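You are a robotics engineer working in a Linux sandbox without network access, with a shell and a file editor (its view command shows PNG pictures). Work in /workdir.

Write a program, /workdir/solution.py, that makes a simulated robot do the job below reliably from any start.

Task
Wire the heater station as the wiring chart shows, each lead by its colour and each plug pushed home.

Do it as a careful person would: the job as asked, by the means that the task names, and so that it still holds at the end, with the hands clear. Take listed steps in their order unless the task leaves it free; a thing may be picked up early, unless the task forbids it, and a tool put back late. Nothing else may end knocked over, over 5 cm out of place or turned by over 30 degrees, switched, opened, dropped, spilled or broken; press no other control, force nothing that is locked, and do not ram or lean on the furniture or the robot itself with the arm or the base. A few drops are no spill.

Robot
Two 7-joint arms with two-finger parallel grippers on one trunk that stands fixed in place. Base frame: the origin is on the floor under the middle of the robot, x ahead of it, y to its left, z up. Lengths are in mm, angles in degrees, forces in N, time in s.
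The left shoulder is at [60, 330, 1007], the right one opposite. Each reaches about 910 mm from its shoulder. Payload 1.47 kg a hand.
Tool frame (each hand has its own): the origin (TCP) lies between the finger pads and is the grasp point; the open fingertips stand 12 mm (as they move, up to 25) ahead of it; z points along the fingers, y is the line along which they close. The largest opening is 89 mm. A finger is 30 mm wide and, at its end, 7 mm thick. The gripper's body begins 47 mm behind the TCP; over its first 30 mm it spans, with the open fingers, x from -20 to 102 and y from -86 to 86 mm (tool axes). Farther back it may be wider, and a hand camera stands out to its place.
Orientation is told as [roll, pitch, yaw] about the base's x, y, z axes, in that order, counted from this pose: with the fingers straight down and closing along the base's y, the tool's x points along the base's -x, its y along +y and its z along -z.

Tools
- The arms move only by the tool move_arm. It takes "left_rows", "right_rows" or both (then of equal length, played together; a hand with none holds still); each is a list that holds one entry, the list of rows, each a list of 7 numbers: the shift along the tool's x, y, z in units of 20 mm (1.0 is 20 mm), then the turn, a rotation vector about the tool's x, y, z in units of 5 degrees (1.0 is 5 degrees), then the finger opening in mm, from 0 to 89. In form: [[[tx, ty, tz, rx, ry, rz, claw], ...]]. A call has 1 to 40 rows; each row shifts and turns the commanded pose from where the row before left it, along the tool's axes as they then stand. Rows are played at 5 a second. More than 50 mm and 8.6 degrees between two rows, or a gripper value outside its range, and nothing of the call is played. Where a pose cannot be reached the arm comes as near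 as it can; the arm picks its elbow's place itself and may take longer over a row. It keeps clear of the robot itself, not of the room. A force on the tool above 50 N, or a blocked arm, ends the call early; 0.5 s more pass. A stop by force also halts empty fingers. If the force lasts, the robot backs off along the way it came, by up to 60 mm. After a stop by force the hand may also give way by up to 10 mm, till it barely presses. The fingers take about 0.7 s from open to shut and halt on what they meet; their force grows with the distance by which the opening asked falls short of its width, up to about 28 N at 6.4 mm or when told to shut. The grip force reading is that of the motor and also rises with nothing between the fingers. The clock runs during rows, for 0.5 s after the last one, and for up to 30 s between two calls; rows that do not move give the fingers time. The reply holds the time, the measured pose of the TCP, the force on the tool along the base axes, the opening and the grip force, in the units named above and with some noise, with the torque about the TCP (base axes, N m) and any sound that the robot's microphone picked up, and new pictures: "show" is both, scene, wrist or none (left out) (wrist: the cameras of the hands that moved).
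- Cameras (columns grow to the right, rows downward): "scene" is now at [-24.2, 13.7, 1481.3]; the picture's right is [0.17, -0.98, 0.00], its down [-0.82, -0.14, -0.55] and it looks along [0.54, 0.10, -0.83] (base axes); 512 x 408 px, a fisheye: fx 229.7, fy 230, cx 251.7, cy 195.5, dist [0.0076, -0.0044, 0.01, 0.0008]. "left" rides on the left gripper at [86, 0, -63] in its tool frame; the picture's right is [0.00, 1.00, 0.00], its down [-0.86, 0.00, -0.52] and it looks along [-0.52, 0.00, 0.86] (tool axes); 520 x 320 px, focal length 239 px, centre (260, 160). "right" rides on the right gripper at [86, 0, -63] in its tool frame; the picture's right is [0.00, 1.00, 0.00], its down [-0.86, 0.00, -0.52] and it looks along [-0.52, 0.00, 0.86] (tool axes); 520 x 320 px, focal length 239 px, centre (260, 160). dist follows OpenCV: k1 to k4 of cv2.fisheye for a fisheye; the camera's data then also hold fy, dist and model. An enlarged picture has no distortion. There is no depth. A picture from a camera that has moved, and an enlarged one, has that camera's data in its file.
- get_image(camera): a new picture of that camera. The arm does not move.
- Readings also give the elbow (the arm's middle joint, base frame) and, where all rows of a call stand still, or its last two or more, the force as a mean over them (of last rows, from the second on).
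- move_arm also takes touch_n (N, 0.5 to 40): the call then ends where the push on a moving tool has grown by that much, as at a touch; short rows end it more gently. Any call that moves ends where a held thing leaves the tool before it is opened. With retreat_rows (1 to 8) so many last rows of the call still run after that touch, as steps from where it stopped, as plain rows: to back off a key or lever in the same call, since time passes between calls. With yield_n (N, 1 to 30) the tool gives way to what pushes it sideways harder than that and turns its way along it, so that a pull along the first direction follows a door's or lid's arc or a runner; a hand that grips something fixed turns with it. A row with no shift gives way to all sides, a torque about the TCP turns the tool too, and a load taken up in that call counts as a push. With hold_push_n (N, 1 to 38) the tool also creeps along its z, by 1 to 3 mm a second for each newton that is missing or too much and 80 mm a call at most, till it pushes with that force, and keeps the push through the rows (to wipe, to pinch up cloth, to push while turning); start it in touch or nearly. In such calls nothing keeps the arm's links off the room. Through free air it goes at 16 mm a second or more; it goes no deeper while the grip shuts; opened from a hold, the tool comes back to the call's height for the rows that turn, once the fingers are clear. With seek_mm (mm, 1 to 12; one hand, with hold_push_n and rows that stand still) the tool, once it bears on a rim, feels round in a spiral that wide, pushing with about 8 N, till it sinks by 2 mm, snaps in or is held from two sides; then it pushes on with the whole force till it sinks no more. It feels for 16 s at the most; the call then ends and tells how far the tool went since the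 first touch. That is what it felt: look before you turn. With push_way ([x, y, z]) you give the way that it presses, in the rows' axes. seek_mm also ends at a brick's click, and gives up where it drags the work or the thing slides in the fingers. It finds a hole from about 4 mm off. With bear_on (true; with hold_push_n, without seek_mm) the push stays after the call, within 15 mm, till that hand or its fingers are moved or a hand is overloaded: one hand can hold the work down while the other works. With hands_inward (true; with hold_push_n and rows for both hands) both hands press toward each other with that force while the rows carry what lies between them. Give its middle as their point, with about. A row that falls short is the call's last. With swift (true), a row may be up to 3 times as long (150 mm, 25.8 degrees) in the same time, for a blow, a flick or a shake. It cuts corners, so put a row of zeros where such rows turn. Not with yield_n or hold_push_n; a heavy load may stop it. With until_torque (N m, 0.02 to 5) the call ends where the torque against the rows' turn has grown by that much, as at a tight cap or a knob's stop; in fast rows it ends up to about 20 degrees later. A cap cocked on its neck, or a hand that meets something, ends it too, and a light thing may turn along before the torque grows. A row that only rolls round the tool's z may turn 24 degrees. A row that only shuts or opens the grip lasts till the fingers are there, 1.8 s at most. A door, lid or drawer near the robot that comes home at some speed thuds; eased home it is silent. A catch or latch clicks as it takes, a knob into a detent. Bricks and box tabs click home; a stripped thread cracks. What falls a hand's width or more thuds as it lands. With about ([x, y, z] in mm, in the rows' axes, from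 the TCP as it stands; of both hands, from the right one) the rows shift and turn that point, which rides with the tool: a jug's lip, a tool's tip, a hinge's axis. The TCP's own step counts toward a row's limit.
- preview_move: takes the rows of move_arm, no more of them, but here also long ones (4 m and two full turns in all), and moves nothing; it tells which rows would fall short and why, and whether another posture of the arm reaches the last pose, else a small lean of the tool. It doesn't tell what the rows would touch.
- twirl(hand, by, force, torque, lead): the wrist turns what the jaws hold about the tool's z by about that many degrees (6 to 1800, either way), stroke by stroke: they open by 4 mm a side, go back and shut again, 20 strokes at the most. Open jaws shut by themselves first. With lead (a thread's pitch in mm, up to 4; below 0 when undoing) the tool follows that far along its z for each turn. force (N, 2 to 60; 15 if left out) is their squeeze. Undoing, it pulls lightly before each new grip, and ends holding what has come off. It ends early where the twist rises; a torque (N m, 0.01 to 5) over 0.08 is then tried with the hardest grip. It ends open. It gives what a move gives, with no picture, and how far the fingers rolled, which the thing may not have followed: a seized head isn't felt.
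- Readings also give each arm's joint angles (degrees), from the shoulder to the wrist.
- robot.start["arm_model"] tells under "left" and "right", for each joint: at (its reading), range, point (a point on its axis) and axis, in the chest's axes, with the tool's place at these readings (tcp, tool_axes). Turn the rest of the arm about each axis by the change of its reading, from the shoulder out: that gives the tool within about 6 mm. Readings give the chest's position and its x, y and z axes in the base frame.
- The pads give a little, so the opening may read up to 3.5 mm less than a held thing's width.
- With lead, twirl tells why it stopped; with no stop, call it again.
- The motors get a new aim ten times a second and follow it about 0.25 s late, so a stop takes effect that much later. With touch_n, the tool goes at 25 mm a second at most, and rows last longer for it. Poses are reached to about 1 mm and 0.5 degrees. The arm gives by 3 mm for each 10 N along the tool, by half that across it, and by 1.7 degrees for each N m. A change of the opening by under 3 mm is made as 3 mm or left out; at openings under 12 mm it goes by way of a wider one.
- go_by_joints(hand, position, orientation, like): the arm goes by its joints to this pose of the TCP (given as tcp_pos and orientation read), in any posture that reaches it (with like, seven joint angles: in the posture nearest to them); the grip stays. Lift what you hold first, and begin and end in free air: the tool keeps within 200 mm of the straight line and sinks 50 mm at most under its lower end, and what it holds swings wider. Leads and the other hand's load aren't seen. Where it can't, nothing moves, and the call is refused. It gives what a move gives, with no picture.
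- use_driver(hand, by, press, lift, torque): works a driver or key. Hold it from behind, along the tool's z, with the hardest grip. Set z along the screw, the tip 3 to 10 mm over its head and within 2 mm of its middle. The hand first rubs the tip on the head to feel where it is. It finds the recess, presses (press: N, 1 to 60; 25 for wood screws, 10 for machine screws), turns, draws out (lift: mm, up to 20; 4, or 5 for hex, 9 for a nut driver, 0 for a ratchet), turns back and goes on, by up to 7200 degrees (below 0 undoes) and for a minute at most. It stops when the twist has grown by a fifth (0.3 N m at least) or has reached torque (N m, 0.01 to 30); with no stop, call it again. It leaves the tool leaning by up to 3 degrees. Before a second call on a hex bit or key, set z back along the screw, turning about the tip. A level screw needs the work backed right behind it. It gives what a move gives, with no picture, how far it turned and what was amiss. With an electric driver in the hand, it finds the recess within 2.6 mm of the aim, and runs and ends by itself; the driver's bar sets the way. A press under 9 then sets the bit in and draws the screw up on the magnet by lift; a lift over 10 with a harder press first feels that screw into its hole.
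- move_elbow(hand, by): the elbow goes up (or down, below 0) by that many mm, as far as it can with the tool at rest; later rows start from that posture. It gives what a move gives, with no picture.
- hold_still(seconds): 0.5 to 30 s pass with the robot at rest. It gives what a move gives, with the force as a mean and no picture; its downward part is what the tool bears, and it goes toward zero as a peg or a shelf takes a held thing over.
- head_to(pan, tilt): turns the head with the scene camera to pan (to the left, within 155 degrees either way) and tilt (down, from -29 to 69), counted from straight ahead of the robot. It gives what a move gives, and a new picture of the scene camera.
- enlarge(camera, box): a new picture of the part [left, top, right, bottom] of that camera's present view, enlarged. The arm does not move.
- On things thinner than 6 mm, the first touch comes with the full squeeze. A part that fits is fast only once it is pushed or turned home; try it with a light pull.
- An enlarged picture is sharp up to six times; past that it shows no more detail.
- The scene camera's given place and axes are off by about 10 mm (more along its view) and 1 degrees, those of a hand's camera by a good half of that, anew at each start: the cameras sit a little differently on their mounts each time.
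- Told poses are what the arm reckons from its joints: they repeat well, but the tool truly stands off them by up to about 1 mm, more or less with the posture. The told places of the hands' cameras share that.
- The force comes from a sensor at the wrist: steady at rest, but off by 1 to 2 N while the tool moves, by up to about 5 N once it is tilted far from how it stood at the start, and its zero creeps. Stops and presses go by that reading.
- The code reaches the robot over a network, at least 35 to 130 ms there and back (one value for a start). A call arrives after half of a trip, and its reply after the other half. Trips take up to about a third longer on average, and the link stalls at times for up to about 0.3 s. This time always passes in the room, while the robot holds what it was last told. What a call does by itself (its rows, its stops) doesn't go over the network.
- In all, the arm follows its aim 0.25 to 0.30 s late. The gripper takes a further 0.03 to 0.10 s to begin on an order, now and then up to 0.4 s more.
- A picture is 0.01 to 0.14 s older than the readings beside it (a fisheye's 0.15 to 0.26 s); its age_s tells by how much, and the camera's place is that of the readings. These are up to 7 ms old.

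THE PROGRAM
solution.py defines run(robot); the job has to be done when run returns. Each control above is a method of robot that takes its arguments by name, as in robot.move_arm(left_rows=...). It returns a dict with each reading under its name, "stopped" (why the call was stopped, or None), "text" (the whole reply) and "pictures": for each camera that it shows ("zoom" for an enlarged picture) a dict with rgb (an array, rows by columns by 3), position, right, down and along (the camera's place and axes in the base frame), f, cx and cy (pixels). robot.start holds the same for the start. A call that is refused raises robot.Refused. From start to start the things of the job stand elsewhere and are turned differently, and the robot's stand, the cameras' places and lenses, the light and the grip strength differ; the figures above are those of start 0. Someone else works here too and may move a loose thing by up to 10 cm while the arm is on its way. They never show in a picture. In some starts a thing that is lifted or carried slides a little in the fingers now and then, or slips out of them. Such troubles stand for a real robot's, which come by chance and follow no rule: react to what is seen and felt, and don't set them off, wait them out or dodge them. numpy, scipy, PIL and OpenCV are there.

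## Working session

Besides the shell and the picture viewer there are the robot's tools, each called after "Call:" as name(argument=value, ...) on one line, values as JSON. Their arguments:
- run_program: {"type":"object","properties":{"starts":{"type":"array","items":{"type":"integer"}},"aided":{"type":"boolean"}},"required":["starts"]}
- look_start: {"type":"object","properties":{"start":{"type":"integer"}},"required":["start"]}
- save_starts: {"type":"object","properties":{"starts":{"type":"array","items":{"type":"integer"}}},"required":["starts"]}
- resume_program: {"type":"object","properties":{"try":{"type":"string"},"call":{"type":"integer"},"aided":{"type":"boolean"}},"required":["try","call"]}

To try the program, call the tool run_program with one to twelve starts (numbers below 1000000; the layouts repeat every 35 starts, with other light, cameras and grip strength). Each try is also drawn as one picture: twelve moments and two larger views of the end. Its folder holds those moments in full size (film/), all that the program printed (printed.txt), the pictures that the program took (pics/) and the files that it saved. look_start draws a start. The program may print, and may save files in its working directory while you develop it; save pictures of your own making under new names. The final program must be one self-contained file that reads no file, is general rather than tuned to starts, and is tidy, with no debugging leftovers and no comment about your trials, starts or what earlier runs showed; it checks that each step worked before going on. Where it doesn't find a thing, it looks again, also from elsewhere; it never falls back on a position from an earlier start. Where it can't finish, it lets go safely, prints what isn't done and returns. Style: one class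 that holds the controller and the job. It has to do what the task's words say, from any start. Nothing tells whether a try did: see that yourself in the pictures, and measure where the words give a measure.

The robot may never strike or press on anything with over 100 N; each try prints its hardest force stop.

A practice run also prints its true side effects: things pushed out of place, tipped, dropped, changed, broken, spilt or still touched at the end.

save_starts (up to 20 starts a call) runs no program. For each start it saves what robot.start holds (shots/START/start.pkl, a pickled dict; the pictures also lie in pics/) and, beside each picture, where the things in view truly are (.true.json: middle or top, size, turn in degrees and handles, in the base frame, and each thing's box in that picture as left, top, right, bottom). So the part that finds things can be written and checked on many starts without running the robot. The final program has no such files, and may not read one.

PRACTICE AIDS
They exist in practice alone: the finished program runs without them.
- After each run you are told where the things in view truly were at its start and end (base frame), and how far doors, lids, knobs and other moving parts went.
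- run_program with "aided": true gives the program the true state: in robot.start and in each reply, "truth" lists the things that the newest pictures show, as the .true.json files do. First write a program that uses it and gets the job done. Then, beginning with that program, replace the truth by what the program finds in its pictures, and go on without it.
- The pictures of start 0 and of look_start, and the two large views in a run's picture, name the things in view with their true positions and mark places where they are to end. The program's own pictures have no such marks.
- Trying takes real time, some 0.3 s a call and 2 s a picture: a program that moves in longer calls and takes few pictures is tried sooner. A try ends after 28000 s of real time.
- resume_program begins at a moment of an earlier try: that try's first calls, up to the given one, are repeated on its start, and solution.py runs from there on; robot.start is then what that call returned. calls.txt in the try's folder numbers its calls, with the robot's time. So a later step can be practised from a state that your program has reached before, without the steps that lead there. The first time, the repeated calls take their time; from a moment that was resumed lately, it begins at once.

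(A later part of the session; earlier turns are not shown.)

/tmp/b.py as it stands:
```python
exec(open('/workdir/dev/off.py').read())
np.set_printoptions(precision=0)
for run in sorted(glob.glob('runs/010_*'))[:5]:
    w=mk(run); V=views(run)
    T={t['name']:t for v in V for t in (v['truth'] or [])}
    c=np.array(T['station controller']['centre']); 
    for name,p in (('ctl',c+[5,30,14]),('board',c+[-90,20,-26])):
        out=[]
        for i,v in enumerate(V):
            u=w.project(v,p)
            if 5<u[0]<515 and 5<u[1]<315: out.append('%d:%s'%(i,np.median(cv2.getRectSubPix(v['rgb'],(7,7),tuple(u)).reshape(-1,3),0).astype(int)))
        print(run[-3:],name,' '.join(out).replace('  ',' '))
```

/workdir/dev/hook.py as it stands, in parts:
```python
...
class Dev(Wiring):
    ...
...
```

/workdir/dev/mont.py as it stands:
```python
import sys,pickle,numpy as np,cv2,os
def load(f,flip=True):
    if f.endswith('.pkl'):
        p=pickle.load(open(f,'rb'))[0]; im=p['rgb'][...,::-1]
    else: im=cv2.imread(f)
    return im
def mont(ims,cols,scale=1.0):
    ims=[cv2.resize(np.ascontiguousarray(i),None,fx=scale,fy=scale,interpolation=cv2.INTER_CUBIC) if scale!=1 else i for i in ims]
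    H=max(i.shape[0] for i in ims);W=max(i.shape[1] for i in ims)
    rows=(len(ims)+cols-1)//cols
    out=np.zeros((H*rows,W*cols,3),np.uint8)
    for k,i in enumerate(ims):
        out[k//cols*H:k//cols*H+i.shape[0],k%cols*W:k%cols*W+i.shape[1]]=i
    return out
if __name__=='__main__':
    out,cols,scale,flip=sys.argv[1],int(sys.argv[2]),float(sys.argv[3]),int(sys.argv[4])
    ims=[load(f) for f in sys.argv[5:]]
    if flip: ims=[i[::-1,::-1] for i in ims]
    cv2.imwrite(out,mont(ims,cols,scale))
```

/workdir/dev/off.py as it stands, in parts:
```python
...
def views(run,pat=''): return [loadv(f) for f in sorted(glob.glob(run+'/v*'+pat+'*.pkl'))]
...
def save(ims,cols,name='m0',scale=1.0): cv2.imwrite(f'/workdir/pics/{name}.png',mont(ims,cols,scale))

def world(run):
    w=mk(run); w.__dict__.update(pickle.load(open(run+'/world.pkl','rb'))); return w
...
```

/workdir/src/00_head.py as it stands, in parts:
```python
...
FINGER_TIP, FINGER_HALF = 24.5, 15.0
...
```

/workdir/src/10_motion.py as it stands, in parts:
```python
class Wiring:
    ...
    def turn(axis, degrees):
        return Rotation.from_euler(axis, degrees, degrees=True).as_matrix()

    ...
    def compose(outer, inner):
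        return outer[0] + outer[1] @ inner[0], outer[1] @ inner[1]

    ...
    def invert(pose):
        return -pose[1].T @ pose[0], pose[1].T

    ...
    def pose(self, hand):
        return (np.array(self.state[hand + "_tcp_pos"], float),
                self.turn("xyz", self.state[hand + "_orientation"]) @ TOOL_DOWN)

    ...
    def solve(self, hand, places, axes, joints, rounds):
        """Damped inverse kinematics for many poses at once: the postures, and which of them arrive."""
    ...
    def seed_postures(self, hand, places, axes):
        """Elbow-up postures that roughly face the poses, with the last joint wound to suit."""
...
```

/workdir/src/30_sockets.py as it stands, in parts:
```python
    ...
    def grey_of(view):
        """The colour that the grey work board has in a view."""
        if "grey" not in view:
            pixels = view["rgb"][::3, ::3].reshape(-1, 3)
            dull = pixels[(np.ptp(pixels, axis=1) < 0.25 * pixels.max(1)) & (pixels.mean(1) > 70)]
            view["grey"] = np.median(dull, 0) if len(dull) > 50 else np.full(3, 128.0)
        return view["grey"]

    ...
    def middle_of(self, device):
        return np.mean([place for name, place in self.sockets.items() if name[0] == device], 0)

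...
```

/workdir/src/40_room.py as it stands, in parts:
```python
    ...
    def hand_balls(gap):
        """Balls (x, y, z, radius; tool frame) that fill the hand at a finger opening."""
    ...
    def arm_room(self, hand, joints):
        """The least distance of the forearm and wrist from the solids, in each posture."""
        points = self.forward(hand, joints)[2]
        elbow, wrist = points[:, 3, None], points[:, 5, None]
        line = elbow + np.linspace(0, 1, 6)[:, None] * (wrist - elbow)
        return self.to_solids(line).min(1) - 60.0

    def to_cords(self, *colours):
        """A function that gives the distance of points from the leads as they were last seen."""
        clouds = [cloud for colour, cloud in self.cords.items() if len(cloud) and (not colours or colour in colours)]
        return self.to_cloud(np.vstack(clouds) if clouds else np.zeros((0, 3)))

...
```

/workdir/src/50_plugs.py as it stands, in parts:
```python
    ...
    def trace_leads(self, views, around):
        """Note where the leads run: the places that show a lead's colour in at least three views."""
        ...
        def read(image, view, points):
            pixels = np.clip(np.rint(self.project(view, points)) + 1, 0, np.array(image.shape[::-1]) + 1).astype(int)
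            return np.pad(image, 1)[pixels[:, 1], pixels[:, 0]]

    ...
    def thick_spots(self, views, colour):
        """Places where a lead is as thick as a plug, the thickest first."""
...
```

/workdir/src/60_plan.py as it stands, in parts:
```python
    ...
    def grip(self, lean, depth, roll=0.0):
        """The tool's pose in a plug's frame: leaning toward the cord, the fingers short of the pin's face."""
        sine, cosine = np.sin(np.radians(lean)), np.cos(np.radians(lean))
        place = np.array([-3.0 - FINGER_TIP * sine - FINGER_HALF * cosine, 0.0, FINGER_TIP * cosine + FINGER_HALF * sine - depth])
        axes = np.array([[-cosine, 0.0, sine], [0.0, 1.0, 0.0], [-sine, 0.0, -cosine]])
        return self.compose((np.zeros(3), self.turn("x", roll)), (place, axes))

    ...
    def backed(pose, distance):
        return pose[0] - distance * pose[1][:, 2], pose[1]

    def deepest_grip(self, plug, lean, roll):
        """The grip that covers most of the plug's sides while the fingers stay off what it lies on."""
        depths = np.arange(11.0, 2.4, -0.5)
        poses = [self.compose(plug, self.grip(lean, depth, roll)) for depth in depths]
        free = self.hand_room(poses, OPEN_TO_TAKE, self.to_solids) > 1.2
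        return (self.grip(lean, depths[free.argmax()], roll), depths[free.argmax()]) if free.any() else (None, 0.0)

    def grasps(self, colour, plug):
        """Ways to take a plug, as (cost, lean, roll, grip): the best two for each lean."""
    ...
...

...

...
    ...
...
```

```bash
                found.append((cost, lean, roll, grip))
            options += sorted(found, key=lambda option: option[0])[:2]
        return options

    def seated(self, socket, heading, held, height=0.0):
        """The tool's pose that holds a plug upright over a socket; held is the plug's pose in the tool."""
        pin = held[1][:, 0]
        ahead = self.unit(UP - pin * pin[2])
        way = self.turn("z", heading)[:, 0]
        axes = np.column_stack([-UP, way, np.cross(-UP, way)]) @ np.column_stack([pin, ahead, np.cross(pin, ahead)]).T
        return self.sockets[socket] + height * UP - axes @ held[0], axes

    def landing_cost(self, colour, free, socket):
        """How awkwardly the free plug of a lead will lie once the other one is in this socket."""
        offset = (free[0] - self.sockets[socket]) * [1, 1, 0]
        span, distance = LEADS[colour][3] - 50.0, np.linalg.norm(offset)
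        place = free[0] - offset * max(0.0, 1 - span / distance)
        return (max(0.0, 70 - self.to_solids(place, board=False)) / 25) ** 2 + max(0.0, span - 30 - distance) / 30 \
            + 1.5 * (1 - self.unit(offset) @ free[1][:, 0])

    def seat_costs(self, colour, socket, headings, held, other_end):
        poses = [self.seated(socket, heading, held) for heading in headings]
        others = self.to_cords(*(other for other in LEADS if other != colour))
        ways = [poses, [self.backed(pose, 35) for pose in poses], [self.backed(pose, 70) for pose in poses]]
        solid = np.max([self.crowding(way, OPEN_TO_LEAVE, self.to_solids) for way in ways], 0)
        soft = np.max([self.crowding(way, OPEN_TO_LEAVE, others) for way in ways], 0)
        bearing = np.degrees(np.arctan2(*(other_end - self.sockets[socket])[1::-1]))
        apart = np.abs((headings - bearing) % 360 - 180)
        return np.where(solid > 0.8, np.inf, 3 * solid + soft + (np.maximum(0, 90 - apart) / 45) ** 2 + (headings / 70) ** 2)

    def sight_pose(self, plan, held, back=40.0, aside=18.0, height=35.0):
        """Where the hand waits before a socket, so that its camera sees past the plug and the cord."""
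        axes = self.turn("z", plan["heading"])
        side = np.sign((plan["other end"] - self.sockets[plan["socket"]]) @ axes[:, 1])
        place, tool_axes = self.seated(plan["socket"], plan["heading"], held, height)
        return place + axes @ [-back, side * aside, 0.0], tool_axes

    def carry_way(self, plan, held, start, swerve, height):
        """Tool poses that take the held plug from where it lies to before its socket."""
        first, last = self.compose(start, held), self.compose(self.sight_pose(plan, held), held)
        line = (last[0] - first[0]) * [1, 1, 0]
        aloft = np.array([*first[0][:2], self.level + height])
        spin = Rotation.from_matrix(last[1] @ first[1].T).as_rotvec()
        stations = [(first[0] + 35 * UP, 0.0), (aloft + 0.1 * line, 0.3),
                    (aloft + 0.55 * line + swerve * self.unit(np.cross(UP, line)), 0.85),
                    (aloft + line - 20 * self.turn("z", plan["heading"])[:, 0], 1.0), (last[0], 1.0)]
        return [self.compose((place, Rotation.from_rotvec(share * spin).as_matrix() @ first[1]), self.invert(held))
                for place, share in stations]

    def best_carry(self, plan, held, start):
        """The way with most room for the hand that neither strains the cord nor drags it round things."""
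        colour, anchor = plan["colour"], plan["other end"]
        others = self.to_cords(*(other for other in LEADS if other != colour))
        options = []
        for swerve, height in itertools.product((0, 50, -50, 100, -100), (45, 75, 110, 150)):
            way = self.carry_way(plan, held, start, swerve, height)
            poses = [pose for before, after in zip(way, way[1:]) for pose in self.steps(before, after, 25, 15)]
            tips = np.array([self.compose(pose, held)[0] for pose in poses])
            solid = max(self.crowding(poses, 14.0, self.to_solids).max(), 1.5 - self.to_solids(tips).min() / 20)
            cost = 6 * solid + self.crowding(poses, 14.0, others).max() + self.crowding(poses, 14.0, others).mean() \
                + abs(swerve) / 150 + height / 150
            if plan["anchored"]:
                def to_anchor(points):
                    return self.to_post(points, anchor, 12.0, 110.0)
                stretch = np.linalg.norm(tips - anchor, axis=1)
                cost += 1.5 * self.crowding(poses, 14.0, to_anchor).max() + max(0.0, 45 - to_anchor(tips).min()) / 30 \
                    + max(0.0, stretch.max() - max(LEADS[colour][3] - 45, stretch[0] + 5)) / 8
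            if solid < 0.9:
                options.append((cost, way))
        return min(options, key=lambda option: option[0])[1] if options else None

    def whole_way(self, plan, held, start):
        """The tool's poses from the grasp to the hand's leaving the seated plug."""
        carry = self.best_carry(plan, held, start)
        home = self.seated(plan["socket"], plan["heading"], held)
        return carry and [start, *carry, (home[0] + 20 * UP, home[1]), home, self.backed(home, 70)]

    def start_postures(self, hand, ways):
        """For each way (as many poses each) a posture from which the arm can follow it, or None."""
        places, axes = (np.array([[pose[part] for pose in way] for way in ways]) for part in (0, 1))
        first, fine = self.solve(hand, places[:, 0], axes[:, 0], self.seed_postures(hand, places[:, 0], axes[:, 0]), 30)
        joints = first
        for index in range(1, places.shape[1]):
            joints, arrived = self.solve(hand, places[:, index], axes[:, index], joints, 8)
            fine &= arrived & (self.arm_room(hand, joints) > 5)
        return [posture if good else None for posture, good in zip(first, fine)]

    def plans(self, colour, plugs, sockets, anchor):
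        """Ways to bring one of the plugs into one of the sockets, the most promising first."""
        headings, options = np.arange(-90.0, 91.0, 10.0), []
        for plug in plugs:
            free = next((other for other in plugs if other is not plug), None)
            for cost, lean, roll, grip in self.grasps(colour, plug):
                for socket in sockets:
                    other_end = self.sockets[anchor] if anchor else free[0] if free else plug[0] - 250 * plug[1][:, 0]
                    costs = cost + self.seat_costs(colour, socket, headings, self.invert(grip), other_end)
                    costs += self.landing_cost(colour, free, socket) if free else 0.0
                    for hand, (heading, total) in itertools.product(HANDS, zip(headings, costs)):
                        across = -SIDE[hand] * (plug[0][1] + self.sockets[socket][1]) / 2
                        options.append({"cost": total + max(0.0, across + 60) / 120, "colour": colour, "hand": hand,
                                        "plug": plug, "lean": lean, "roll": roll, "grip": grip, "socket": socket,
                                        "heading": heading, "other end": other_end, "anchored": bool(anchor)})
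        options = sorted((plan for plan in options if np.isfinite(plan["cost"])), key=lambda plan: plan["cost"])
        for first in range(0, len(options), 60):
            batch = options[first:first + 60]
            for hand in HANDS:
                own, ways = [plan for plan in batch if plan["hand"] == hand], []
                for plan in own:
                    start, held = self.compose(plan["plug"], plan["grip"]), self.invert(plan["grip"])
                    ways.append([self.backed(start, 45), start, *self.carry_way(plan, held, start, 0, 75),
                                 self.seated(plan["socket"], plan["heading"], held)])
                for plan, posture in zip(own, self.start_postures(hand, ways) if own else []):
                    plan["posture"] = posture
            yield from (plan for plan in batch if plan["posture"] is not None)

E
cat > src/70_job.py <<'E'
    # ------------------------------------------------------------------ the job

    def hand_for(self, point):
        hand = "left" if point[1] > 0 else "right"
        self.make_way(hand)
        if self.claw[hand] < 80:
            self.set_fingers(hand, 89)
        return hand

    def find_plugs(self, colour, count, aim):
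        """Look for the loose plugs of a lead, from other places too if they are not all seen."""
        front = self.middle_of("controller") + [-110, 0, 10 - CASE_HEIGHT]
        aims, tried, plugs = [aim] + [front + [ahead, aside, 0] for ahead in (0, 110) for aside in (0, 220, -220)], [], []
        while aims and len(plugs) < count:
            aim = aims.pop(0)
            if any(np.linalg.norm(aim - other) < 45 for other in tried):
                continue
            tried.append(aim)
            views = self.look_round(self.hand_for(aim), aim)
            if len(views) < 3:
                continue
            self.trace_leads(views, aim)
            fits = sorted((self.best_plug(views, colour, spot) for spot in self.thick_spots(views, colour)), key=lambda fit: -fit[1])
            for plug, share in fits:
                taken = [other[0] for other in plugs] + [self.sockets[name] for name in self.filled]
                if share > 0.5 and all(np.linalg.norm(plug[0] - other) > 12 + 14 * (index < len(plugs)) for index, other in enumerate(taken)):
                    plugs.append(plug)
            if len(self.cords[colour]) > 50 and len(tried) < 3:
                aims.insert(0, np.array([*np.median(self.cords[colour], 0)[:2], front[2]]))
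        return plugs[:count]

    def look_closer(self, colour, plug):
        """A plug's pose from enlarged views, or None if it isn't there."""
        centre = plug[0] + plug[1] @ PLUG_MIDDLE
        views = self.look_round(self.hand_for(centre), centre, 85)
        if len(views) < 2:
            return plug
        fits = [self.fit_plug(views, colour, (plug[0], plug[1] @ self.turn("x", roll))) for roll in (0, 30, 60)]
        closer, share = max(fits + [self.best_plug(views, colour, centre)], key=lambda fit: fit[1])
        return closer if share > 0.45 else None

    def sight_plug(self, hand, colour, plug, doubt):
        """Refit a plug's pose to an enlarged view from where the hand stands."""
        centre = plug[0] + plug[1] @ PLUG_MIDDLE
        view = self.close_up(hand, centre, 50)
        view["range"] = np.linalg.norm(centre - self.camera(view)[0])
        return self.fit_plug([view], colour, plug, doubt, reaches=(4, 3, 2.5, 2, 1.5, 1.2, 1.0, 0.8, 0.8))

    def holding(self, hand):
        return 10.5 < self.state[hand + "_finger_gap"] < 18.5

    def withdraw(self, hand, opening):
        """Let go, draw the fingers back along themselves, and rise clear of the cords."""
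        self.set_fingers(hand, opening)
        self.move(hand, self.backed(self.aim[hand], 70), step=10, touch_n=6)
        place, axes = self.aim[hand]
        back = -50.0 * axes[:, 2] * [1, 1, 0]
        self.move(hand, (place + back + UP * max(0.0, self.level + 170 - place[2]), axes), touch_n=6)

    def take(self, plan):
        """Pick the plug up.  Gives its pose in the tool and the way to its socket, or None."""
        hand, colour = plan["hand"], plan["colour"]
        plug, share = self.sight_plug(hand, colour, plan["plug"], (1.2, 1.2, 0.7, 8, 2, 4))
        grip = self.deepest_grip(plug, plan["lean"], plan["roll"])[0]
        if share < 0.3 or grip is None:
            return None
        grasp = self.compose(plug, grip)
        self.move(hand, self.backed(grasp, 25), step=10, touch_n=4)
        self.move(hand, grasp, step=3, touch_n=4)
        if np.linalg.norm(self.pose(hand)[0] - grasp[0]) > 2.5:
            return None
        held = self.compose(self.invert(self.pose(hand)), plug)
        self.set_fingers(hand, 0)
        if not self.holding(hand):
            return None
        pin = self.unit(held[1][:, 0] * [1, 0, 1])
        square = np.column_stack([pin, [0, 1, 0], np.cross(pin, [0, 1, 0])])
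        return held[0] * [1, 0, 1], square

    def feel_held(self, hand, colour, held):
        """The plug's pose in the fingers as the hand's camera sees it, and how well it fits."""
        plug, share = self.sight_plug(hand, colour, self.compose(self.pose(hand), held), (2, 0.7, 3, 15, 6, 1.5))
        return self.compose(self.invert(self.pose(hand)), plug), share

    def sight_socket(self, plan, held):
        """Find the socket afresh with the camera that also sees the held plug."""
        hand, name = plan["hand"], plan["socket"]
        for back, aside, height in ((40, 18, 35), (45, -18, 35), (60, 32, 45), (60, -32, 45)):
            if not self.move(hand, self.sight_pose(plan, held, back, aside, height), step=10, touch_n=5):
                return False
            view = self.close_up(hand, self.sockets[name], 70)
            for socket in self.find_sockets(view, self.sockets[name], 24, 24, step=0.25):
                if np.linalg.norm(socket["place"] - self.sockets[name]) < 12:
                    self.sockets[name] = socket["place"]
                    return True
        return False

    def height_of(self, plan, held):
        """How far the held plug's face stands above its socket."""
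        return self.compose(self.pose(plan["hand"]), held)[0][2] - self.sockets[plan["socket"]][2]

    def push_home(self, plan, held):
        """Push the held plug straight into its socket; True once it has latched."""
        hand, pin = plan["hand"], LEADS[plan["colour"]][2]

        def at(height):
            return self.seated(plan["socket"], plan["heading"], held, height)

        if not self.move(hand, at(pin + 14), at(pin + 4), step=5, touch_n=5):
            return False
        miss = at(pin + 4)[0] - self.pose(hand)[0]
        offset = np.clip(self.aim[hand][0] - at(pin + 4)[0] + miss, -2, 2)
        self.heard = ""
        self.move(hand, (at(pin + 3)[0] + offset, at(0)[1]), (at(-8)[0] + offset, at(0)[1]), step=1.0, touch_n=17)
        return "snap" in self.heard and self.height_of(plan, held) < 3

    def plug_in(self, colour, sockets, anchor, aim):
        """One try at seating a plug of a lead.  Gives where to look for the next loose plug."""
        plugs = self.find_plugs(colour, len(sockets), aim)
        plan = next(self.plans(colour, plugs, sockets, anchor), None)
        if plan is None:
            return aim
        closer = self.look_closer(colour, plan["plug"])
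        if closer is None:
            return aim
        plugs = [closer if plug is plan["plug"] else plug for plug in plugs]
        for plan in itertools.islice(self.plans(colour, plugs, sockets, anchor), 12):
            hand, start = plan["hand"], self.compose(plan["plug"], plan["grip"])
            way = self.whole_way(plan, self.invert(plan["grip"]), start)
            if way and self.make_way(hand):
                self.set_fingers(hand, OPEN_TO_TAKE)
                if self.travel(hand, self.backed(start, 45), plan["posture"]) and self.in_reach(hand, *way):
                    break
        else:
            return aim
        held = self.take(plan)
        if held is None:
            self.withdraw(hand, OPEN_TO_TAKE)
            return aim
        start = self.aim[hand]
        carry = self.best_carry(plan, held, start)
        self.move(hand, carry[0], step=5, touch_n=8)
        self.feel_held(hand, colour, held)
        done = self.move(hand, *carry[1:], step=15, turn_step=4, touch_n=7) and self.holding(hand) and self.sight_socket(plan, held)
        if done:
            held, share = self.feel_held(hand, colour, held)
            done = self.push_home(plan, held)
        if done:
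            self.filled[plan["socket"]] = colour
            self.withdraw(hand, OPEN_TO_LEAVE)
        else:
            self.move(hand, self.sight_pose(plan, held), *carry[-2::-1], (start[0] + 4 * UP, start[1]), step=15, turn_step=4, touch_n=7)
            self.withdraw(hand, OPEN_TO_TAKE)
        self.cords[colour] = np.zeros((0, 3))
        socket = self.sockets[plan["socket"]]
        return np.array([*(socket + 130 * self.unit((plan["other end"] - socket) * [1, 1, 0]))[:2], aim[2]]) if done else aim

    def wire(self, colour, ends):
        middle = np.mean([self.sockets[name] for name in ends], 0)
        known = self.cords.get(colour, ())
        aim = np.median(known, 0) + [40, 0, 0] if len(known) > 200 else middle - [110, 0, 0]
        aim[2] = self.level - CASE_HEIGHT + 15
        for _ in range(4):
            sockets = [name for name in ends if name not in self.filled]
            if not sockets:
                break
            aim = self.plug_in(colour, sockets, next((name for name in ends if name in self.filled), None), aim)

E
cat > dev/hook.py <<'E'

import pickle, time
np.set_printoptions(precision=1, suppress=True, linewidth=200)
LOG = open('log.txt', 'w'); T0 = time.time()
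def log(*a): print(*a, file=LOG, flush=True)
def desc(plug):
    a = plug[1][:, 0]; c = plug[0] + plug[1] @ PLUG_MIDDLE
    roll = np.degrees(np.arctan2(plug[1][2, 1], plug[1][2, 2])); roll = (roll + 45) % 90 - 45
    return 'c%s yaw %.0f pitch %.1f roll %.0f' % (c, np.degrees(np.arctan2(a[1], a[0])), np.degrees(np.arcsin(-a[2])), roll)
def dheld(h):
    a = h[1][:, 0]; r = np.degrees(np.arctan2(h[1][1, 2], h[1][1, 1]))
    return 'p%s lean %.1f skew %.1f roll %.0f' % (h[0], np.degrees(np.arctan2(a[2], -a[0])), np.degrees(np.arcsin(a[1])), (r + 45) % 90 - 45)
KEEP = ('mount_error', 'tint', 'level', 'sockets', 'facing', 'chart', 'filled', 'cords', 'aim', 'claw', 'mount', 'wiring')
class Dev(Wiring):
    n = 0
    tag = ''
    def snap(self, name):
        pickle.dump({k: getattr(self, k) for k in KEEP if hasattr(self, k)}, open('w%03d_%s.pkl' % (self.robot.calls, name), 'wb'))
    def L(self, *a): log('[c%d v%d t%.0f r%.0f]' % (self.robot.calls, Dev.n, self.state['clock'], time.time() - T0), *a)
    def tr(self, colour, plug=None):
        T = [t for t in (self.robot.last_truth or []) if t['name'] == colour + ' plug']
        if not T: return ''
        if plug is None: return ' TRUTH ' + str([(t['centre'], t['tilt']) for t in T])
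        c = plug[0] - (9.6 if colour == 'green' else 11.6) * plug[1][:, 0]
        t = min(T, key=lambda t: np.linalg.norm(c - t['centre']))
        return ' ERR %s tilt %.0f/%s' % (c - t['centre'], np.degrees(np.arccos(abs(plug[1][2, 0]))), t['tilt'])
    def as_view(self, hand, picture):
        v = super().as_view(hand, picture)
        d = dict(v); d['rgb'] = np.asarray(picture['rgb'], np.uint8); d['tint'] = self.tint.get(hand, 1); d['truth'] = self.robot.last_truth
        pickle.dump(d, open('v%03d_%s.pkl' % (Dev.n, self.tag), 'wb')); v['n'] = Dev.n; Dev.n += 1
        return v
    def survey(self):
        self.tag = 'survey'; r = super().survey(); self.L('survey', r, '%.1f' % self.level, self.mount_error, {k: np.round(v * 100) for k, v in self.tint.items()}); return r
    def plug_in(self, colour, sockets, *a):
        self.snap(colour); self.L('=== plug_in', colour, sockets, *a); return super().plug_in(colour, sockets, *a)
    def find_plugs(self, colour, count, aim):
        self.tag = 'wide' + colour; self.fits = []; r = super().find_plugs(colour, count, aim)
        self.L('found', ['%.2f' % f for f in self.fits], [desc(p) + self.tr(colour, p) for p in r], {k[0]: len(v) for k, v in self.cords.items()}); self.snap('found'); return r
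    def best_plug(self, *a):
        r = super().best_plug(*a); getattr(self, 'fits', []).append(r[1]); return r
    def look_closer(self, colour, plug):
        self.tag = 'zoom' + colour; self.fits = []; r = super().look_closer(colour, plug); self.L('closer', r and desc(r) + self.tr(colour, r), '%.2f' % self.fits[-1] if self.fits else ''); return r
    def sight_plug(self, hand, colour, plug, doubt):
        r = super().sight_plug(hand, colour, plug, doubt); pickle.dump((plug, r, colour), open('f%03d.pkl' % (Dev.n - 1), 'wb'))
        if self.tag.startswith('pre'): self.L('  pre-grasp', '%.2f' % r[1], desc(r[0]), self.tr(colour, r[0]))
        return r
    def take(self, plan):
        self.tag = 'pre' + plan['colour']; self.L('take', {k: (round(float(v), 2) if isinstance(v, float) else v) for k, v in plan.items() if k in ('cost', 'hand', 'lean', 'roll', 'socket', 'heading')}, desc(plan['plug']))
        r = super().take(plan); self.L('  taken', r and dheld(r), 'gap', self.state[plan['hand'] + '_finger_gap']); return r
    def feel_held(self, hand, colour, held):
        self.tag = 'held' + colour; r = super().feel_held(hand, colour, held)
        self.L('  held', '%.2f' % r[1], dheld(r[0]), 'gap', self.state[hand + '_finger_gap'], self.tr(colour, self.compose(self.pose(hand), r[0]))); return r
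    def sight_socket(self, plan, held):
        self.tag = 'sock' + plan['colour']; old = self.sockets[plan['socket']].copy(); r = super().sight_socket(plan, held); self.L('  socket', r, self.sockets[plan['socket']] - old); return r
    def push_home(self, plan, held):
        r = super().push_home(plan, held); h = plan['hand']
        self.L('  PUSH', r, 'h %.1f' % self.height_of(plan, held), self.heard, 'F', self.state[h + '_wrist_force'], self.tr(plan['colour'])); return r
    def move(self, hand, *w, **k):
        r = super().move(hand, *w, **k)
        if not r: self.L('    move stop', self.tag, k, 'left %.1f' % np.linalg.norm(self.pose(hand)[0] - w[-1][0]), 'F', self.state[hand + '_wrist_force'], (self.state['stopped'] or 'SHORT ' + self.state['text'][:100])[:90])
        return r
    def travel(self, hand, pose, joints=None):
        r = super().travel(hand, pose, joints)
        if not r and joints is not None: self.L('    travel failed', hand, pose[0])
        return r
class Spy:
    def __init__(s, robot): s._r = robot; s.start = robot.start; s.Refused = robot.Refused; s.last_truth = robot.start.get('truth'); s.calls = 0
    def __getattr__(s, k):
        f = getattr(s._r, k)
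        def g(**kw):
            s.calls += 1
            try: r = f(**kw)
            except s.Refused as e:
                log('   REFUSED', s.calls, k, str(e)[:200]); raise
            if r.get('truth'): s.last_truth = r['truth']
            if k == 'preview_move' and 'every row' not in r['text']: log('   preview', r['text'][:250].replace('\n', ' '))
            for line in r['text'].splitlines():
                if line.startswith('heard'): log('      ', s.calls, line)
            return r
        return g
E
cat > dev/e7.py <<'E'
WIRING={'red':(('power supply',1),('controller',0)),'white':(('power supply',0),('jar warmer',0)),'green':(('controller',1),('heat probe',0)),'yellow':(('controller',2),('coil stand',0)),'blue':(('controller',3),('wand dock',0))}
def run(robot):
    w=Dev(Spy(robot)); pickle.dump(robot.start,open('start.pkl','wb'))
    w.survey()
    c=w.middle_of('controller'); A=w.facing['controller']@w.turn('y',30)
    w.chart=(c+w.facing['controller']@[110.5,0,-40]+A@[60,0,152],A,np.array([60,212,155.]))
    for col in list(WIRING)[:NLEADS]: w.wire(col,WIRING[col])
    w.snap('end')
    for h in HANDS: w.park(h)
    print(w.filled)
NLEADS=2
E
sed -i "s/v\['rgb'\]=v\['rgb'\].astype(np.float32);/v['rgb']=(v['rgb']\/v.get('tint',1)).astype(np.float32);/" dev/off.py
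cat > /tmp/a.py <<'E'
exec(open('/workdir/dev/off.py').read())
WIRING={'red':(('power supply',1),('controller',0)),'white':(('power supply',0),('jar warmer',0)),'green':(('controller',1),('heat probe',0)),'yellow':(('controller',2),('coil stand',0)),'blue':(('controller',3),('wand dock',0))}
ims=[]
for run in sorted(glob.glob('runs/011_*')):
    w=world(run)
    c=w.middle_of('controller'); A=w.facing['controller']@w.turn('y',30)
    w.chart=(c+w.facing['controller']@[110.5,0,-40]+A@[60,0,152],A,np.array([60,212,155.]))
    for h,cols in (('left',('red','white','green')),('right',('yellow','blue'))):
        V=views(run,'wide'+h); g=w.grey_of(V[1]); g=g/g.mean()/[.97,1,1.03]
        for v in V: v['range']=300.; v['rgb']=(v['rgb']/g).astype(np.float32); v.pop('grey',0)
        T=[t for v in V for t in v['truth']]
        p=np.array([t for t in T if t['name']==cols[1 if h=='left' else 0]+' lead'][0]['centre'])+[50,0,20]
        t0=time.time(); w.trace_leads(V,p); t1=time.time()
        print(run[-3:],h,{k:len(c) for k,c in w.cords.items()},'%.1f s'%(t1-t0))
        if h=='left': ims+=[cv2.cvtColor((w.lead_mask(v,'white')*255*(1-.6*w.pale_things(v))).astype(np.uint8),cv2.COLOR_GRAY2BGR) for v in V]
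        for col in cols:
            tr=np.array([t['centre'] for t in T if t['name']==col+' plug']); P=[]
            for sp in w.thick_spots(V,col):
                plug,sc=w.best_plug(V,col,sp); c=plug[0]-(9.6 if col=='green' else 11.6)*plug[1][:,0]
                d=c-tr[np.linalg.norm(tr-c,axis=1).argmin()]
                print('   ',col,'%.2f'%sc,desc(plug)[22:],'err',d)
                if sc>.5: P.append(plug)
            if col in ('red','yellow'):
                t0=time.time(); pl=next(w.plans(col,P[:2],list(WIRING[col]),None)); t1=time.time()
                way=w.whole_way(pl,w.invert(pl['grip']),w.compose(pl['plug'],pl['grip']))
                print('      plan',{k:v for k,v in pl.items() if k in ('hand','lean','roll','socket','heading')},'%.2f'%pl['cost'],pl['plug'][0],way and way[3][0],'%.1f %.1f'%(t1-t0,time.time()-t1))
save(ims,4,scale=.6)
E
python3 /tmp/a.py
```

```text
t15 left {'red': 1314, 'white': 1638, 'green': 606, 'yellow': 31, 'blue': 646} 2.4 s
    red 0.87 yaw -88.4 pitch 2.1 roll 9 err [ 1.2 -0.9 -0.2]
    red 0.85 yaw 88.1 pitch 2.0 roll 1 err [ 1.9 -0.9 -0.7]
      plan {'hand': 'left', 'lean': 18.0, 'roll': np.float64(0.0), 'socket': ('power supply', 1), 'heading': np.float64(-60.0)} 2.81 [487.3 218.7 755.9] [508.4 138.3 865.2] 2.2 0.2
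    white 0.68 yaw -88.7 pitch -2.8 roll 27 err [ 1.6 -0.4  1.5]
    white 0.63 yaw 89.4 pitch -1.8 roll -19 err [ 2.4 -0.6 -0.1]
    green 0.61 yaw 89.7 pitch 1.6 roll 7 err [ 1.5 -0.2 -0.7]
t15 right {'red': 1314, 'white': 1745, 'green': 606, 'yellow': 2016, 'blue': 2159} 1.9 s
    yellow 0.86 5] yaw -89.1 pitch 1.6 roll 8 err [-0.2 -0.1 -0.5]
    yellow 0.85 6] yaw 89.0 pitch 1.3 roll -5 err [ 0.9 -0.5 -0.4]
    yellow 0.40 5] yaw 65.4 pitch 21.5 roll 14 err [252.5  47.3  64.3]
    yellow 0.47 yaw 69.9 pitch 21.1 roll 11 err [249.8  82.6  65.4]
      plan {'hand': 'right', 'lean': 18.0, 'roll': np.float64(10.0), 'socket': ('coil stand', 0), 'heading': np.float64(-40.0)} 3.21 [ 478.1 -140.9  756.3] [ 492.2 -180.3  865.5] 2.7 0.2
    blue 0.72 7] yaw 89.9 pitch -2.6 roll 2 err [ 0.6 -0.9  0.7]
    blue 0.38 9] yaw -103.7 pitch -13.1 roll -35 err [284.   28.9  25. ]
    blue 0.38 8] yaw 129.8 pitch -27.4 roll 28 err [270.6  15.2  33. ]
    blue 0.47 yaw 132.2 pitch -29.6 roll 33 err [281.2  80.1  25.1]
t30 left {'red': 1246, 'white': 1664, 'green': 573, 'yellow': 16, 'blue': 603} 2.5 s
    red 0.85 yaw -89.6 pitch 0.7 roll 9 err [-0.5 -0.  -0. ]
    red 0.81 yaw 86.5 pitch 3.5 roll -10 err [-0.9 -0.2 -1.1]
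      plan {'hand': 'left', 'lean': 18.0, 'roll': np.float64(10.0), 'socket': ('power supply', 1), 'heading': np.float64(-60.0)} 2.75 [630.8 395.4 755.2] [650.3 314.4 865.2] 2.2 0.2
    white 0.61 yaw 88.2 pitch -0.8 roll -25 err [-0.3 -1.1  0.4]
    white 0.63 yaw -88.3 pitch 1.4 roll 24 err [-0.1 -0.5  1.9]
    green 0.59 yaw 90.0 pitch 1.3 roll 10 err [-1.6 -0.8 -0.6]
t30 right {'red': 1246, 'white': 1903, 'green': 573, 'yellow': 1138, 'blue': 2210} 2.1 s
    yellow 0.79 yaw 86.4 pitch 2.3 roll -45 err [ 0.2 -0.3 -0.5]
    yellow 0.77 9] yaw -88.5 pitch 2.8 roll -39 err [-0.2 -0.9  0.9]
      plan {'hand': 'right', 'lean': 30.0, 'roll': np.float64(320.0), 'socket': ('coil stand', 0), 'heading': np.float64(-60.0)} 6.54 [617.9  35.3 756. ] [639.6   7.2 974.3] 2.1 0.1
    blue 0.76 7] yaw -90.7 pitch -1.7 roll -1 err [-0.7 -1.   1.7]
    blue 0.63 yaw 88.5 pitch -4.4 roll 27 err [-0.5 -2.4  1.4]
rt9 left {'red': 1163, 'white': 1731, 'green': 379, 'yellow': 0, 'blue': 389} 2.2 s
    red 0.85 yaw -86.5 pitch 2.4 roll 5 err [-1.1  0.2  0.4]
    red 0.82 yaw 90.8 pitch -0.6 roll -19 err [-0.2 -0.2 -0.4]
    red 0.81 yaw 91.5 pitch -0.2 roll -25 err [-0.9 -0.9  0.4]
      plan {'hand': 'left', 'lean': 18.0, 'roll': np.float64(0.0), 'socket': ('power supply', 1), 'heading': np.float64(60.0)} 5.09 [581.6 148.6 757. ] [600.8 174.  866. ] 2.5 0.2
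    white 0.62 yaw -86.9 pitch -2.4 roll 27 err [-0.8  0.4  2.6]
    white 0.66 yaw 90.0 pitch -0.9 roll -21 err [-0.1 -0.8  1.2]
rt9 right {'red': 1163, 'white': 1757, 'green': 379, 'yellow': 1777, 'blue': 1366} 3.7 s
    yellow 0.87 8] yaw -88.1 pitch -0.5 roll 4 err [-0.4 -0.6 -0.2]
    yellow 0.74 yaw 90.8 pitch -0.1 roll -0 err [-1.   0.2 -0.5]
    yellow 0.43 yaw -163.8 pitch -29.3 roll -32 err [239.7  29.3  69.8]
      plan {'hand': 'left', 'lean': 30.0, 'roll': np.float64(0.0), 'socket': ('coil stand', 0), 'heading': np.float64(-50.0)} 4.68 [575.8  85.8 756.5] [595.   52.8 869.6] 2.1 0.2
```

View /workdir/pics/m0.png

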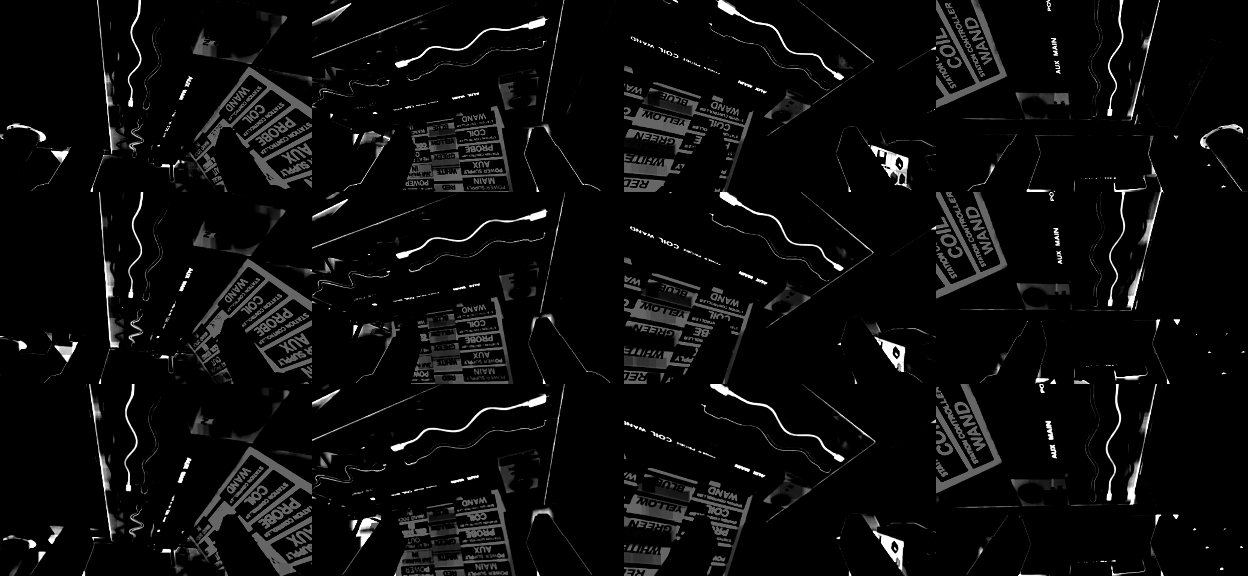

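```bash
cd /workdir && cat > /tmp/a.py <<'E'
exec(open('/workdir/dev/off.py').read())
WIRING={'red':(('power supply',1),('controller',0)),'white':(('power supply',0),('jar warmer',0)),'green':(('controller',1),('heat probe',0)),'yellow':(('controller',2),('coil stand',0)),'blue':(('controller',3),('wand dock',0))}
run='runs/011_start15'
w=world(run)
c=w.middle_of('controller'); A=w.facing['controller']@w.turn('y',30)
w.chart=(c+w.facing['controller']@[110.5,0,-40]+A@[60,0,152],A,np.array([60,212,155.]))
V=views(run,'wideleft')
for v in V: v['range']=300.
w.trace_leads(V,np.array([490,71,770.])); col='red'
P=[w.best_plug(V,col,sp)[0] for sp in w.thick_spots(V,col)][:2]
H=np.arange(-90.,91,15)
for p,f in (P,P[::-1]):
    G=w.grasps(col,p); print(p[0],[(round(g[0],2),g[1],g[2]) for g in G[::2]])
    for s in WIRING[col]:
        print('  ',s,'land %.2f'%w.landing_cost(col,f,s))
        for g in G[::4]: print('      ',g[1],w.seat_costs(col,s,H,w.invert(g[3]),f[0]))
p,f=P; g=w.grasps(col,p)[2]
for hd in (0,20,40):
    plan={'heading':hd,'socket':WIRING[col][0],'other end':f[0]}; held=w.invert(g[3]); start=w.compose(p,g[3])
    way=[w.backed(start,45),start,*w.carry_way(plan,held,start,0,75),w.seated(plan['socket'],hd,held)]
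    j=w.seed_postures('left',way[0][0][None],way[0][1][None])
    for q in way:
        j,ok=w.solve('left',q[0][None],q[1][None],j,30); print(hd,q[0],np.degrees(j[0]),ok,w.arm_room('left',j))
E
python3 /tmp/a.py
```

```text
[485.6 -78.5 756.4] [(np.float64(4.03), 18.0, np.float64(350.0)), (np.float64(5.42), 30.0, np.float64(350.0))]
   ('power supply', 1) land 0.71
       18.0 [inf inf 4.5 4.8 3.5 2.7 2.6 2.7 2.2 2.2 1.5 inf inf]
   ('controller', 0) land 2.46
       18.0 [inf inf 4.9 3.8 3.2 3.1 2.1 1.7 0.7 0.9 1.2 inf inf]
[487.3 218.8 755.9] [(np.float64(0.06), 18.0, np.float64(0.0)), (np.float64(1.31), 30.0, np.float64(0.0))]
   ('power supply', 1) land 1.79
       18.0 [inf inf 1.  2.4 2.2 2.3 3.2 4.3 4.8 6.  4.4 inf inf]
   ('controller', 0) land 3.81
       18.0 [inf inf 1.9 2.3 3.1 4.3 4.6 5.6 3.5 2.7 2.2 inf inf]
0 [485.1 -30.1 820.9] [ 20.1  21.8  16.4 121.1  39.3  26.8  92.7] [ True] [223.]
0 [485.1 -51.2 781.1] [ 21.8  29.1  17.5 118.2  40.4  21.6  91.5] [ True] [188.6]
0 [485.1 -51.2 816.1] [ 22.7  24.3  16.  118.7  38.3  25.8  95.1] [ True] [217.4]
0 [488.5 -49.6 898.4] [ 40.3  13.9   1.6 116.6  -2.5  33.8 109.6] [ True] [303.]
0 [495.7 -13.1 897.7] [ 57.8  10.5 -11.3 127.3 -80.5  34.8 130.3] [ True] [274.4]
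0 [493.8  37.9 894.1] [  58.5    5.4  -14.5  137.7 -107.6   38.2  139.1] [ True] [256.4]
0 [513.8  37.9 854.1] [  57.3   14.1  -15.2  133.7 -114.2   37.2  147.5] [ True] [222.1]
0 [553.8  19.9 819.1] [  55.2   25.6  -15.4  123.6 -116.9   34.9  151.5] [ True] [189.5]
20 [485.1 -30.1 820.9] [ 20.1  21.8  16.4 121.1  39.3  26.8  92.7] [ True] [223.]
20 [485.1 -51.2 781.1] [ 21.8  29.1  17.5 118.2  40.4  21.6  91.5] [ True] [188.6]
20 [485.1 -51.2 816.1] [ 22.7  24.3  16.  118.7  38.3  25.8  95.1] [ True] [217.4]
20 [488.3 -52.6 899.1] [ 42.2  16.    0.2 111.9  -3.3  40.3 116.1] [ True] [307.7]
20 [495.  -27.6 898.1] [ 61.5  18.5  -8.5 115.2 -61.   52.6 128.2] [ True] [278.3]
20 [492.7   8.2 894.1] [ 64.9  16.  -11.1 124.4 -78.2  55.4 132.5] [ True] [251.1]
20 [511.5  15.1 854.1] [ 63.3  22.3 -12.5 122.6 -82.1  51.8 137.5] [ True] [215.1]
20 [555.2  11.8 819.1] [ 60.   31.7 -14.1 114.9 -84.7  47.4 139.1] [ True] [181.3]
40 [485.1 -30.1 820.9] [ 20.1  21.8  16.4 121.1  39.3  26.8  92.7] [ True] [223.]
40 [485.1 -51.2 781.1] [ 21.8  29.1  17.5 118.2  40.4  21.6  91.5] [ True] [188.6]
40 [485.1 -51.2 816.1] [ 22.7  24.3  16.  118.7  38.3  25.8  95.1] [ True] [217.4]
40 [488.9 -55.2 899.6] [ 43.1  18.3  -0.6 107.2  -2.7  46.3 121.4] [ True] [310.6]
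40 [499.2 -41.3 898.4] [ 62.2  29.7  -6.9  97.  -47.2  70.1 128.6] [ True] [283.4]
40 [501.8 -20.1 894.1] [ 66.2  30.8  -9.2 101.9 -58.2  73.1 129.4] [ True] [248.4]
40 [517.1  -7.2 854.1] [ 64.5  34.8 -10.2 102.6 -60.   68.7 132.5] [ True] [211.1]
40 [559.4   4.7 819.1] [ 60.9  41.4 -11.8  98.2 -61.8  63.7 132.7] [ True] [176.2]
```

```bash
cd /workdir && python3 - <<'E'
s=open('/tmp/a.py').read(); s=s[:s.index('H=np.arange')]
s+='''
p,f=P
print(len(w.grasps(col,p)),len(w.grasps(col,f)))
def worst(pose,gap,dist):
    b=w.hand_balls(gap); wanted=np.clip(1.0+0.2*(FINGER_TIP-b[:,2]-b[:,3]),1,15); r=dist(pose[0]+b[:,:3]@pose[1].T)-b[:,3]; i=(r/wanted).argmin(); return b[i],'%.1f/%.1f'%(r[i],wanted[i]),pose[0]+pose[1]@b[i,:3]
for lean in (18,24,30,36):
    g,d=w.deepest_grip(f,lean,0); print(lean,d,g and worst(w.compose(f,g),30,w.to_solids))
    g=w.grip(lean,5); q=w.seated(WIRING[col][0],0,w.invert(g)); print('   seat',worst(q,24,w.to_solids),worst(q,24,w.to_cords('white','green','yellow','blue')))
print(w.sockets[WIRING[col][0]],w.level)
'''
open('/tmp/b.py','w').write(s)
E
python3 /tmp/b.py
```

```text
4 4
18 4.5 (array([  0. , -43.5, -30. ,  11. ]), '13.4/9.7', array([529.8, 185. , 808.9]))
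   seat (array([-11.5, -15.5,  -5.5,   3.5]), '12.1/6.3', array([545.8,  35.4, 806.4])) (array([ -42.,    0., -104.,   26.]), '-19.6/15.0', array([442.7,  19.9, 807.9]))
24 4.5 (array([  0. , -43.5, -30. ,  11. ]), '13.2/9.7', array([529.6, 180.2, 808.5]))
   seat (array([-11.5,  15.5,  -5.5,   3.5]), '14.9/6.3', array([544.3,   4.4, 809.2])) (array([ -42.,    0., -104.,   26.]), '-13.9/15.0', array([442. ,  19.9, 821.4]))
30 4.5 (array([  0. , -43.5, -30. ,  11. ]), '12.6/9.7', array([529.5, 175.8, 807.5]))
   seat (array([-11.5,  15.5,  -5.5,   3.5]), '17.6/6.3', array([543.3,   4.4, 811.9])) (array([   0.,   22., -108.,   31.]), '-24.3/15.0', array([460.3,  -2.1, 873.1]))
36 4.5 (array([  0., -58., -42.,  11.]), '14.1/12.1', array([543.6, 164.6, 815.8]))
   seat (array([-15. , -12. ,  24.5,   0. ]), '3.0/1.0', array([564.9,  31.9, 793.8])) (array([   0.,   22., -108.,   31.]), '-28.7/15.0', array([466.5,  -2.1, 883.8]))
[577.5  19.9 790.8] 790.8209558328368
```

```bash
cd /workdir && cat >> dev/off.py <<'E'
COL={'red':(0,0,255),'white':(255,255,255),'green':(0,200,0),'yellow':(0,220,255),'blue':(255,120,0)}
def cloudpic(w,k=0.9):
    c=w.middle_of('controller'); top=np.full((int(400*k),int(760*k),3),60,np.uint8); front=np.full((int(240*k),int(760*k),3),40,np.uint8)
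    def P(p): return np.column_stack([(c[1]+380-p[:,1])*k,(c[0]+160-p[:,0])*k,(w.level+195-p[:,2])*k]).astype(int)
    for col,cl in w.cords.items():
        for u,v,z in P(cl): cv2.circle(top,(u,v),1,COL[col],-1); cv2.circle(front,(u,z),1,COL[col],-1)
    for u,v,z in P(np.array(list(w.sockets.values()))): cv2.circle(top,(u,v),3,(255,0,255),1); cv2.circle(front,(u,z),3,(255,0,255),1)
    return np.vstack([top,front])
E
cat > /tmp/a.py <<'E'
exec(open('/workdir/dev/off.py').read())
ims=[]
for run in sorted(glob.glob('runs/011_*'))[:2]:
    w=world(run)
    c=w.middle_of('controller'); A=w.facing['controller']@w.turn('y',30)
    w.chart=(c+w.facing['controller']@[110.5,0,-40]+A@[60,0,152],A,np.array([60,212,155.]))
    for h,cols in (('left',('red','white','green')),('right',('yellow','blue'))):
        V=views(run,'wide'+h); g=w.grey_of(V[1]); g=g/g.mean()/[.97,1,1.03]
        for v in V: v['range']=300.; v['rgb']=(v['rgb']/g).astype(np.float32); v.pop('grey',0)
        T=[t for v in V for t in v['truth']]
        p=np.array([t for t in T if t['name']==cols[1 if h=='left' else 0]+' lead'][0]['centre'])+[50,0,20]
        w.trace_leads(V,p)
    ims.append(cloudpic(w))
save(ims,2)
E
python3 /tmp/a.py
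```

```text
(no output)
```

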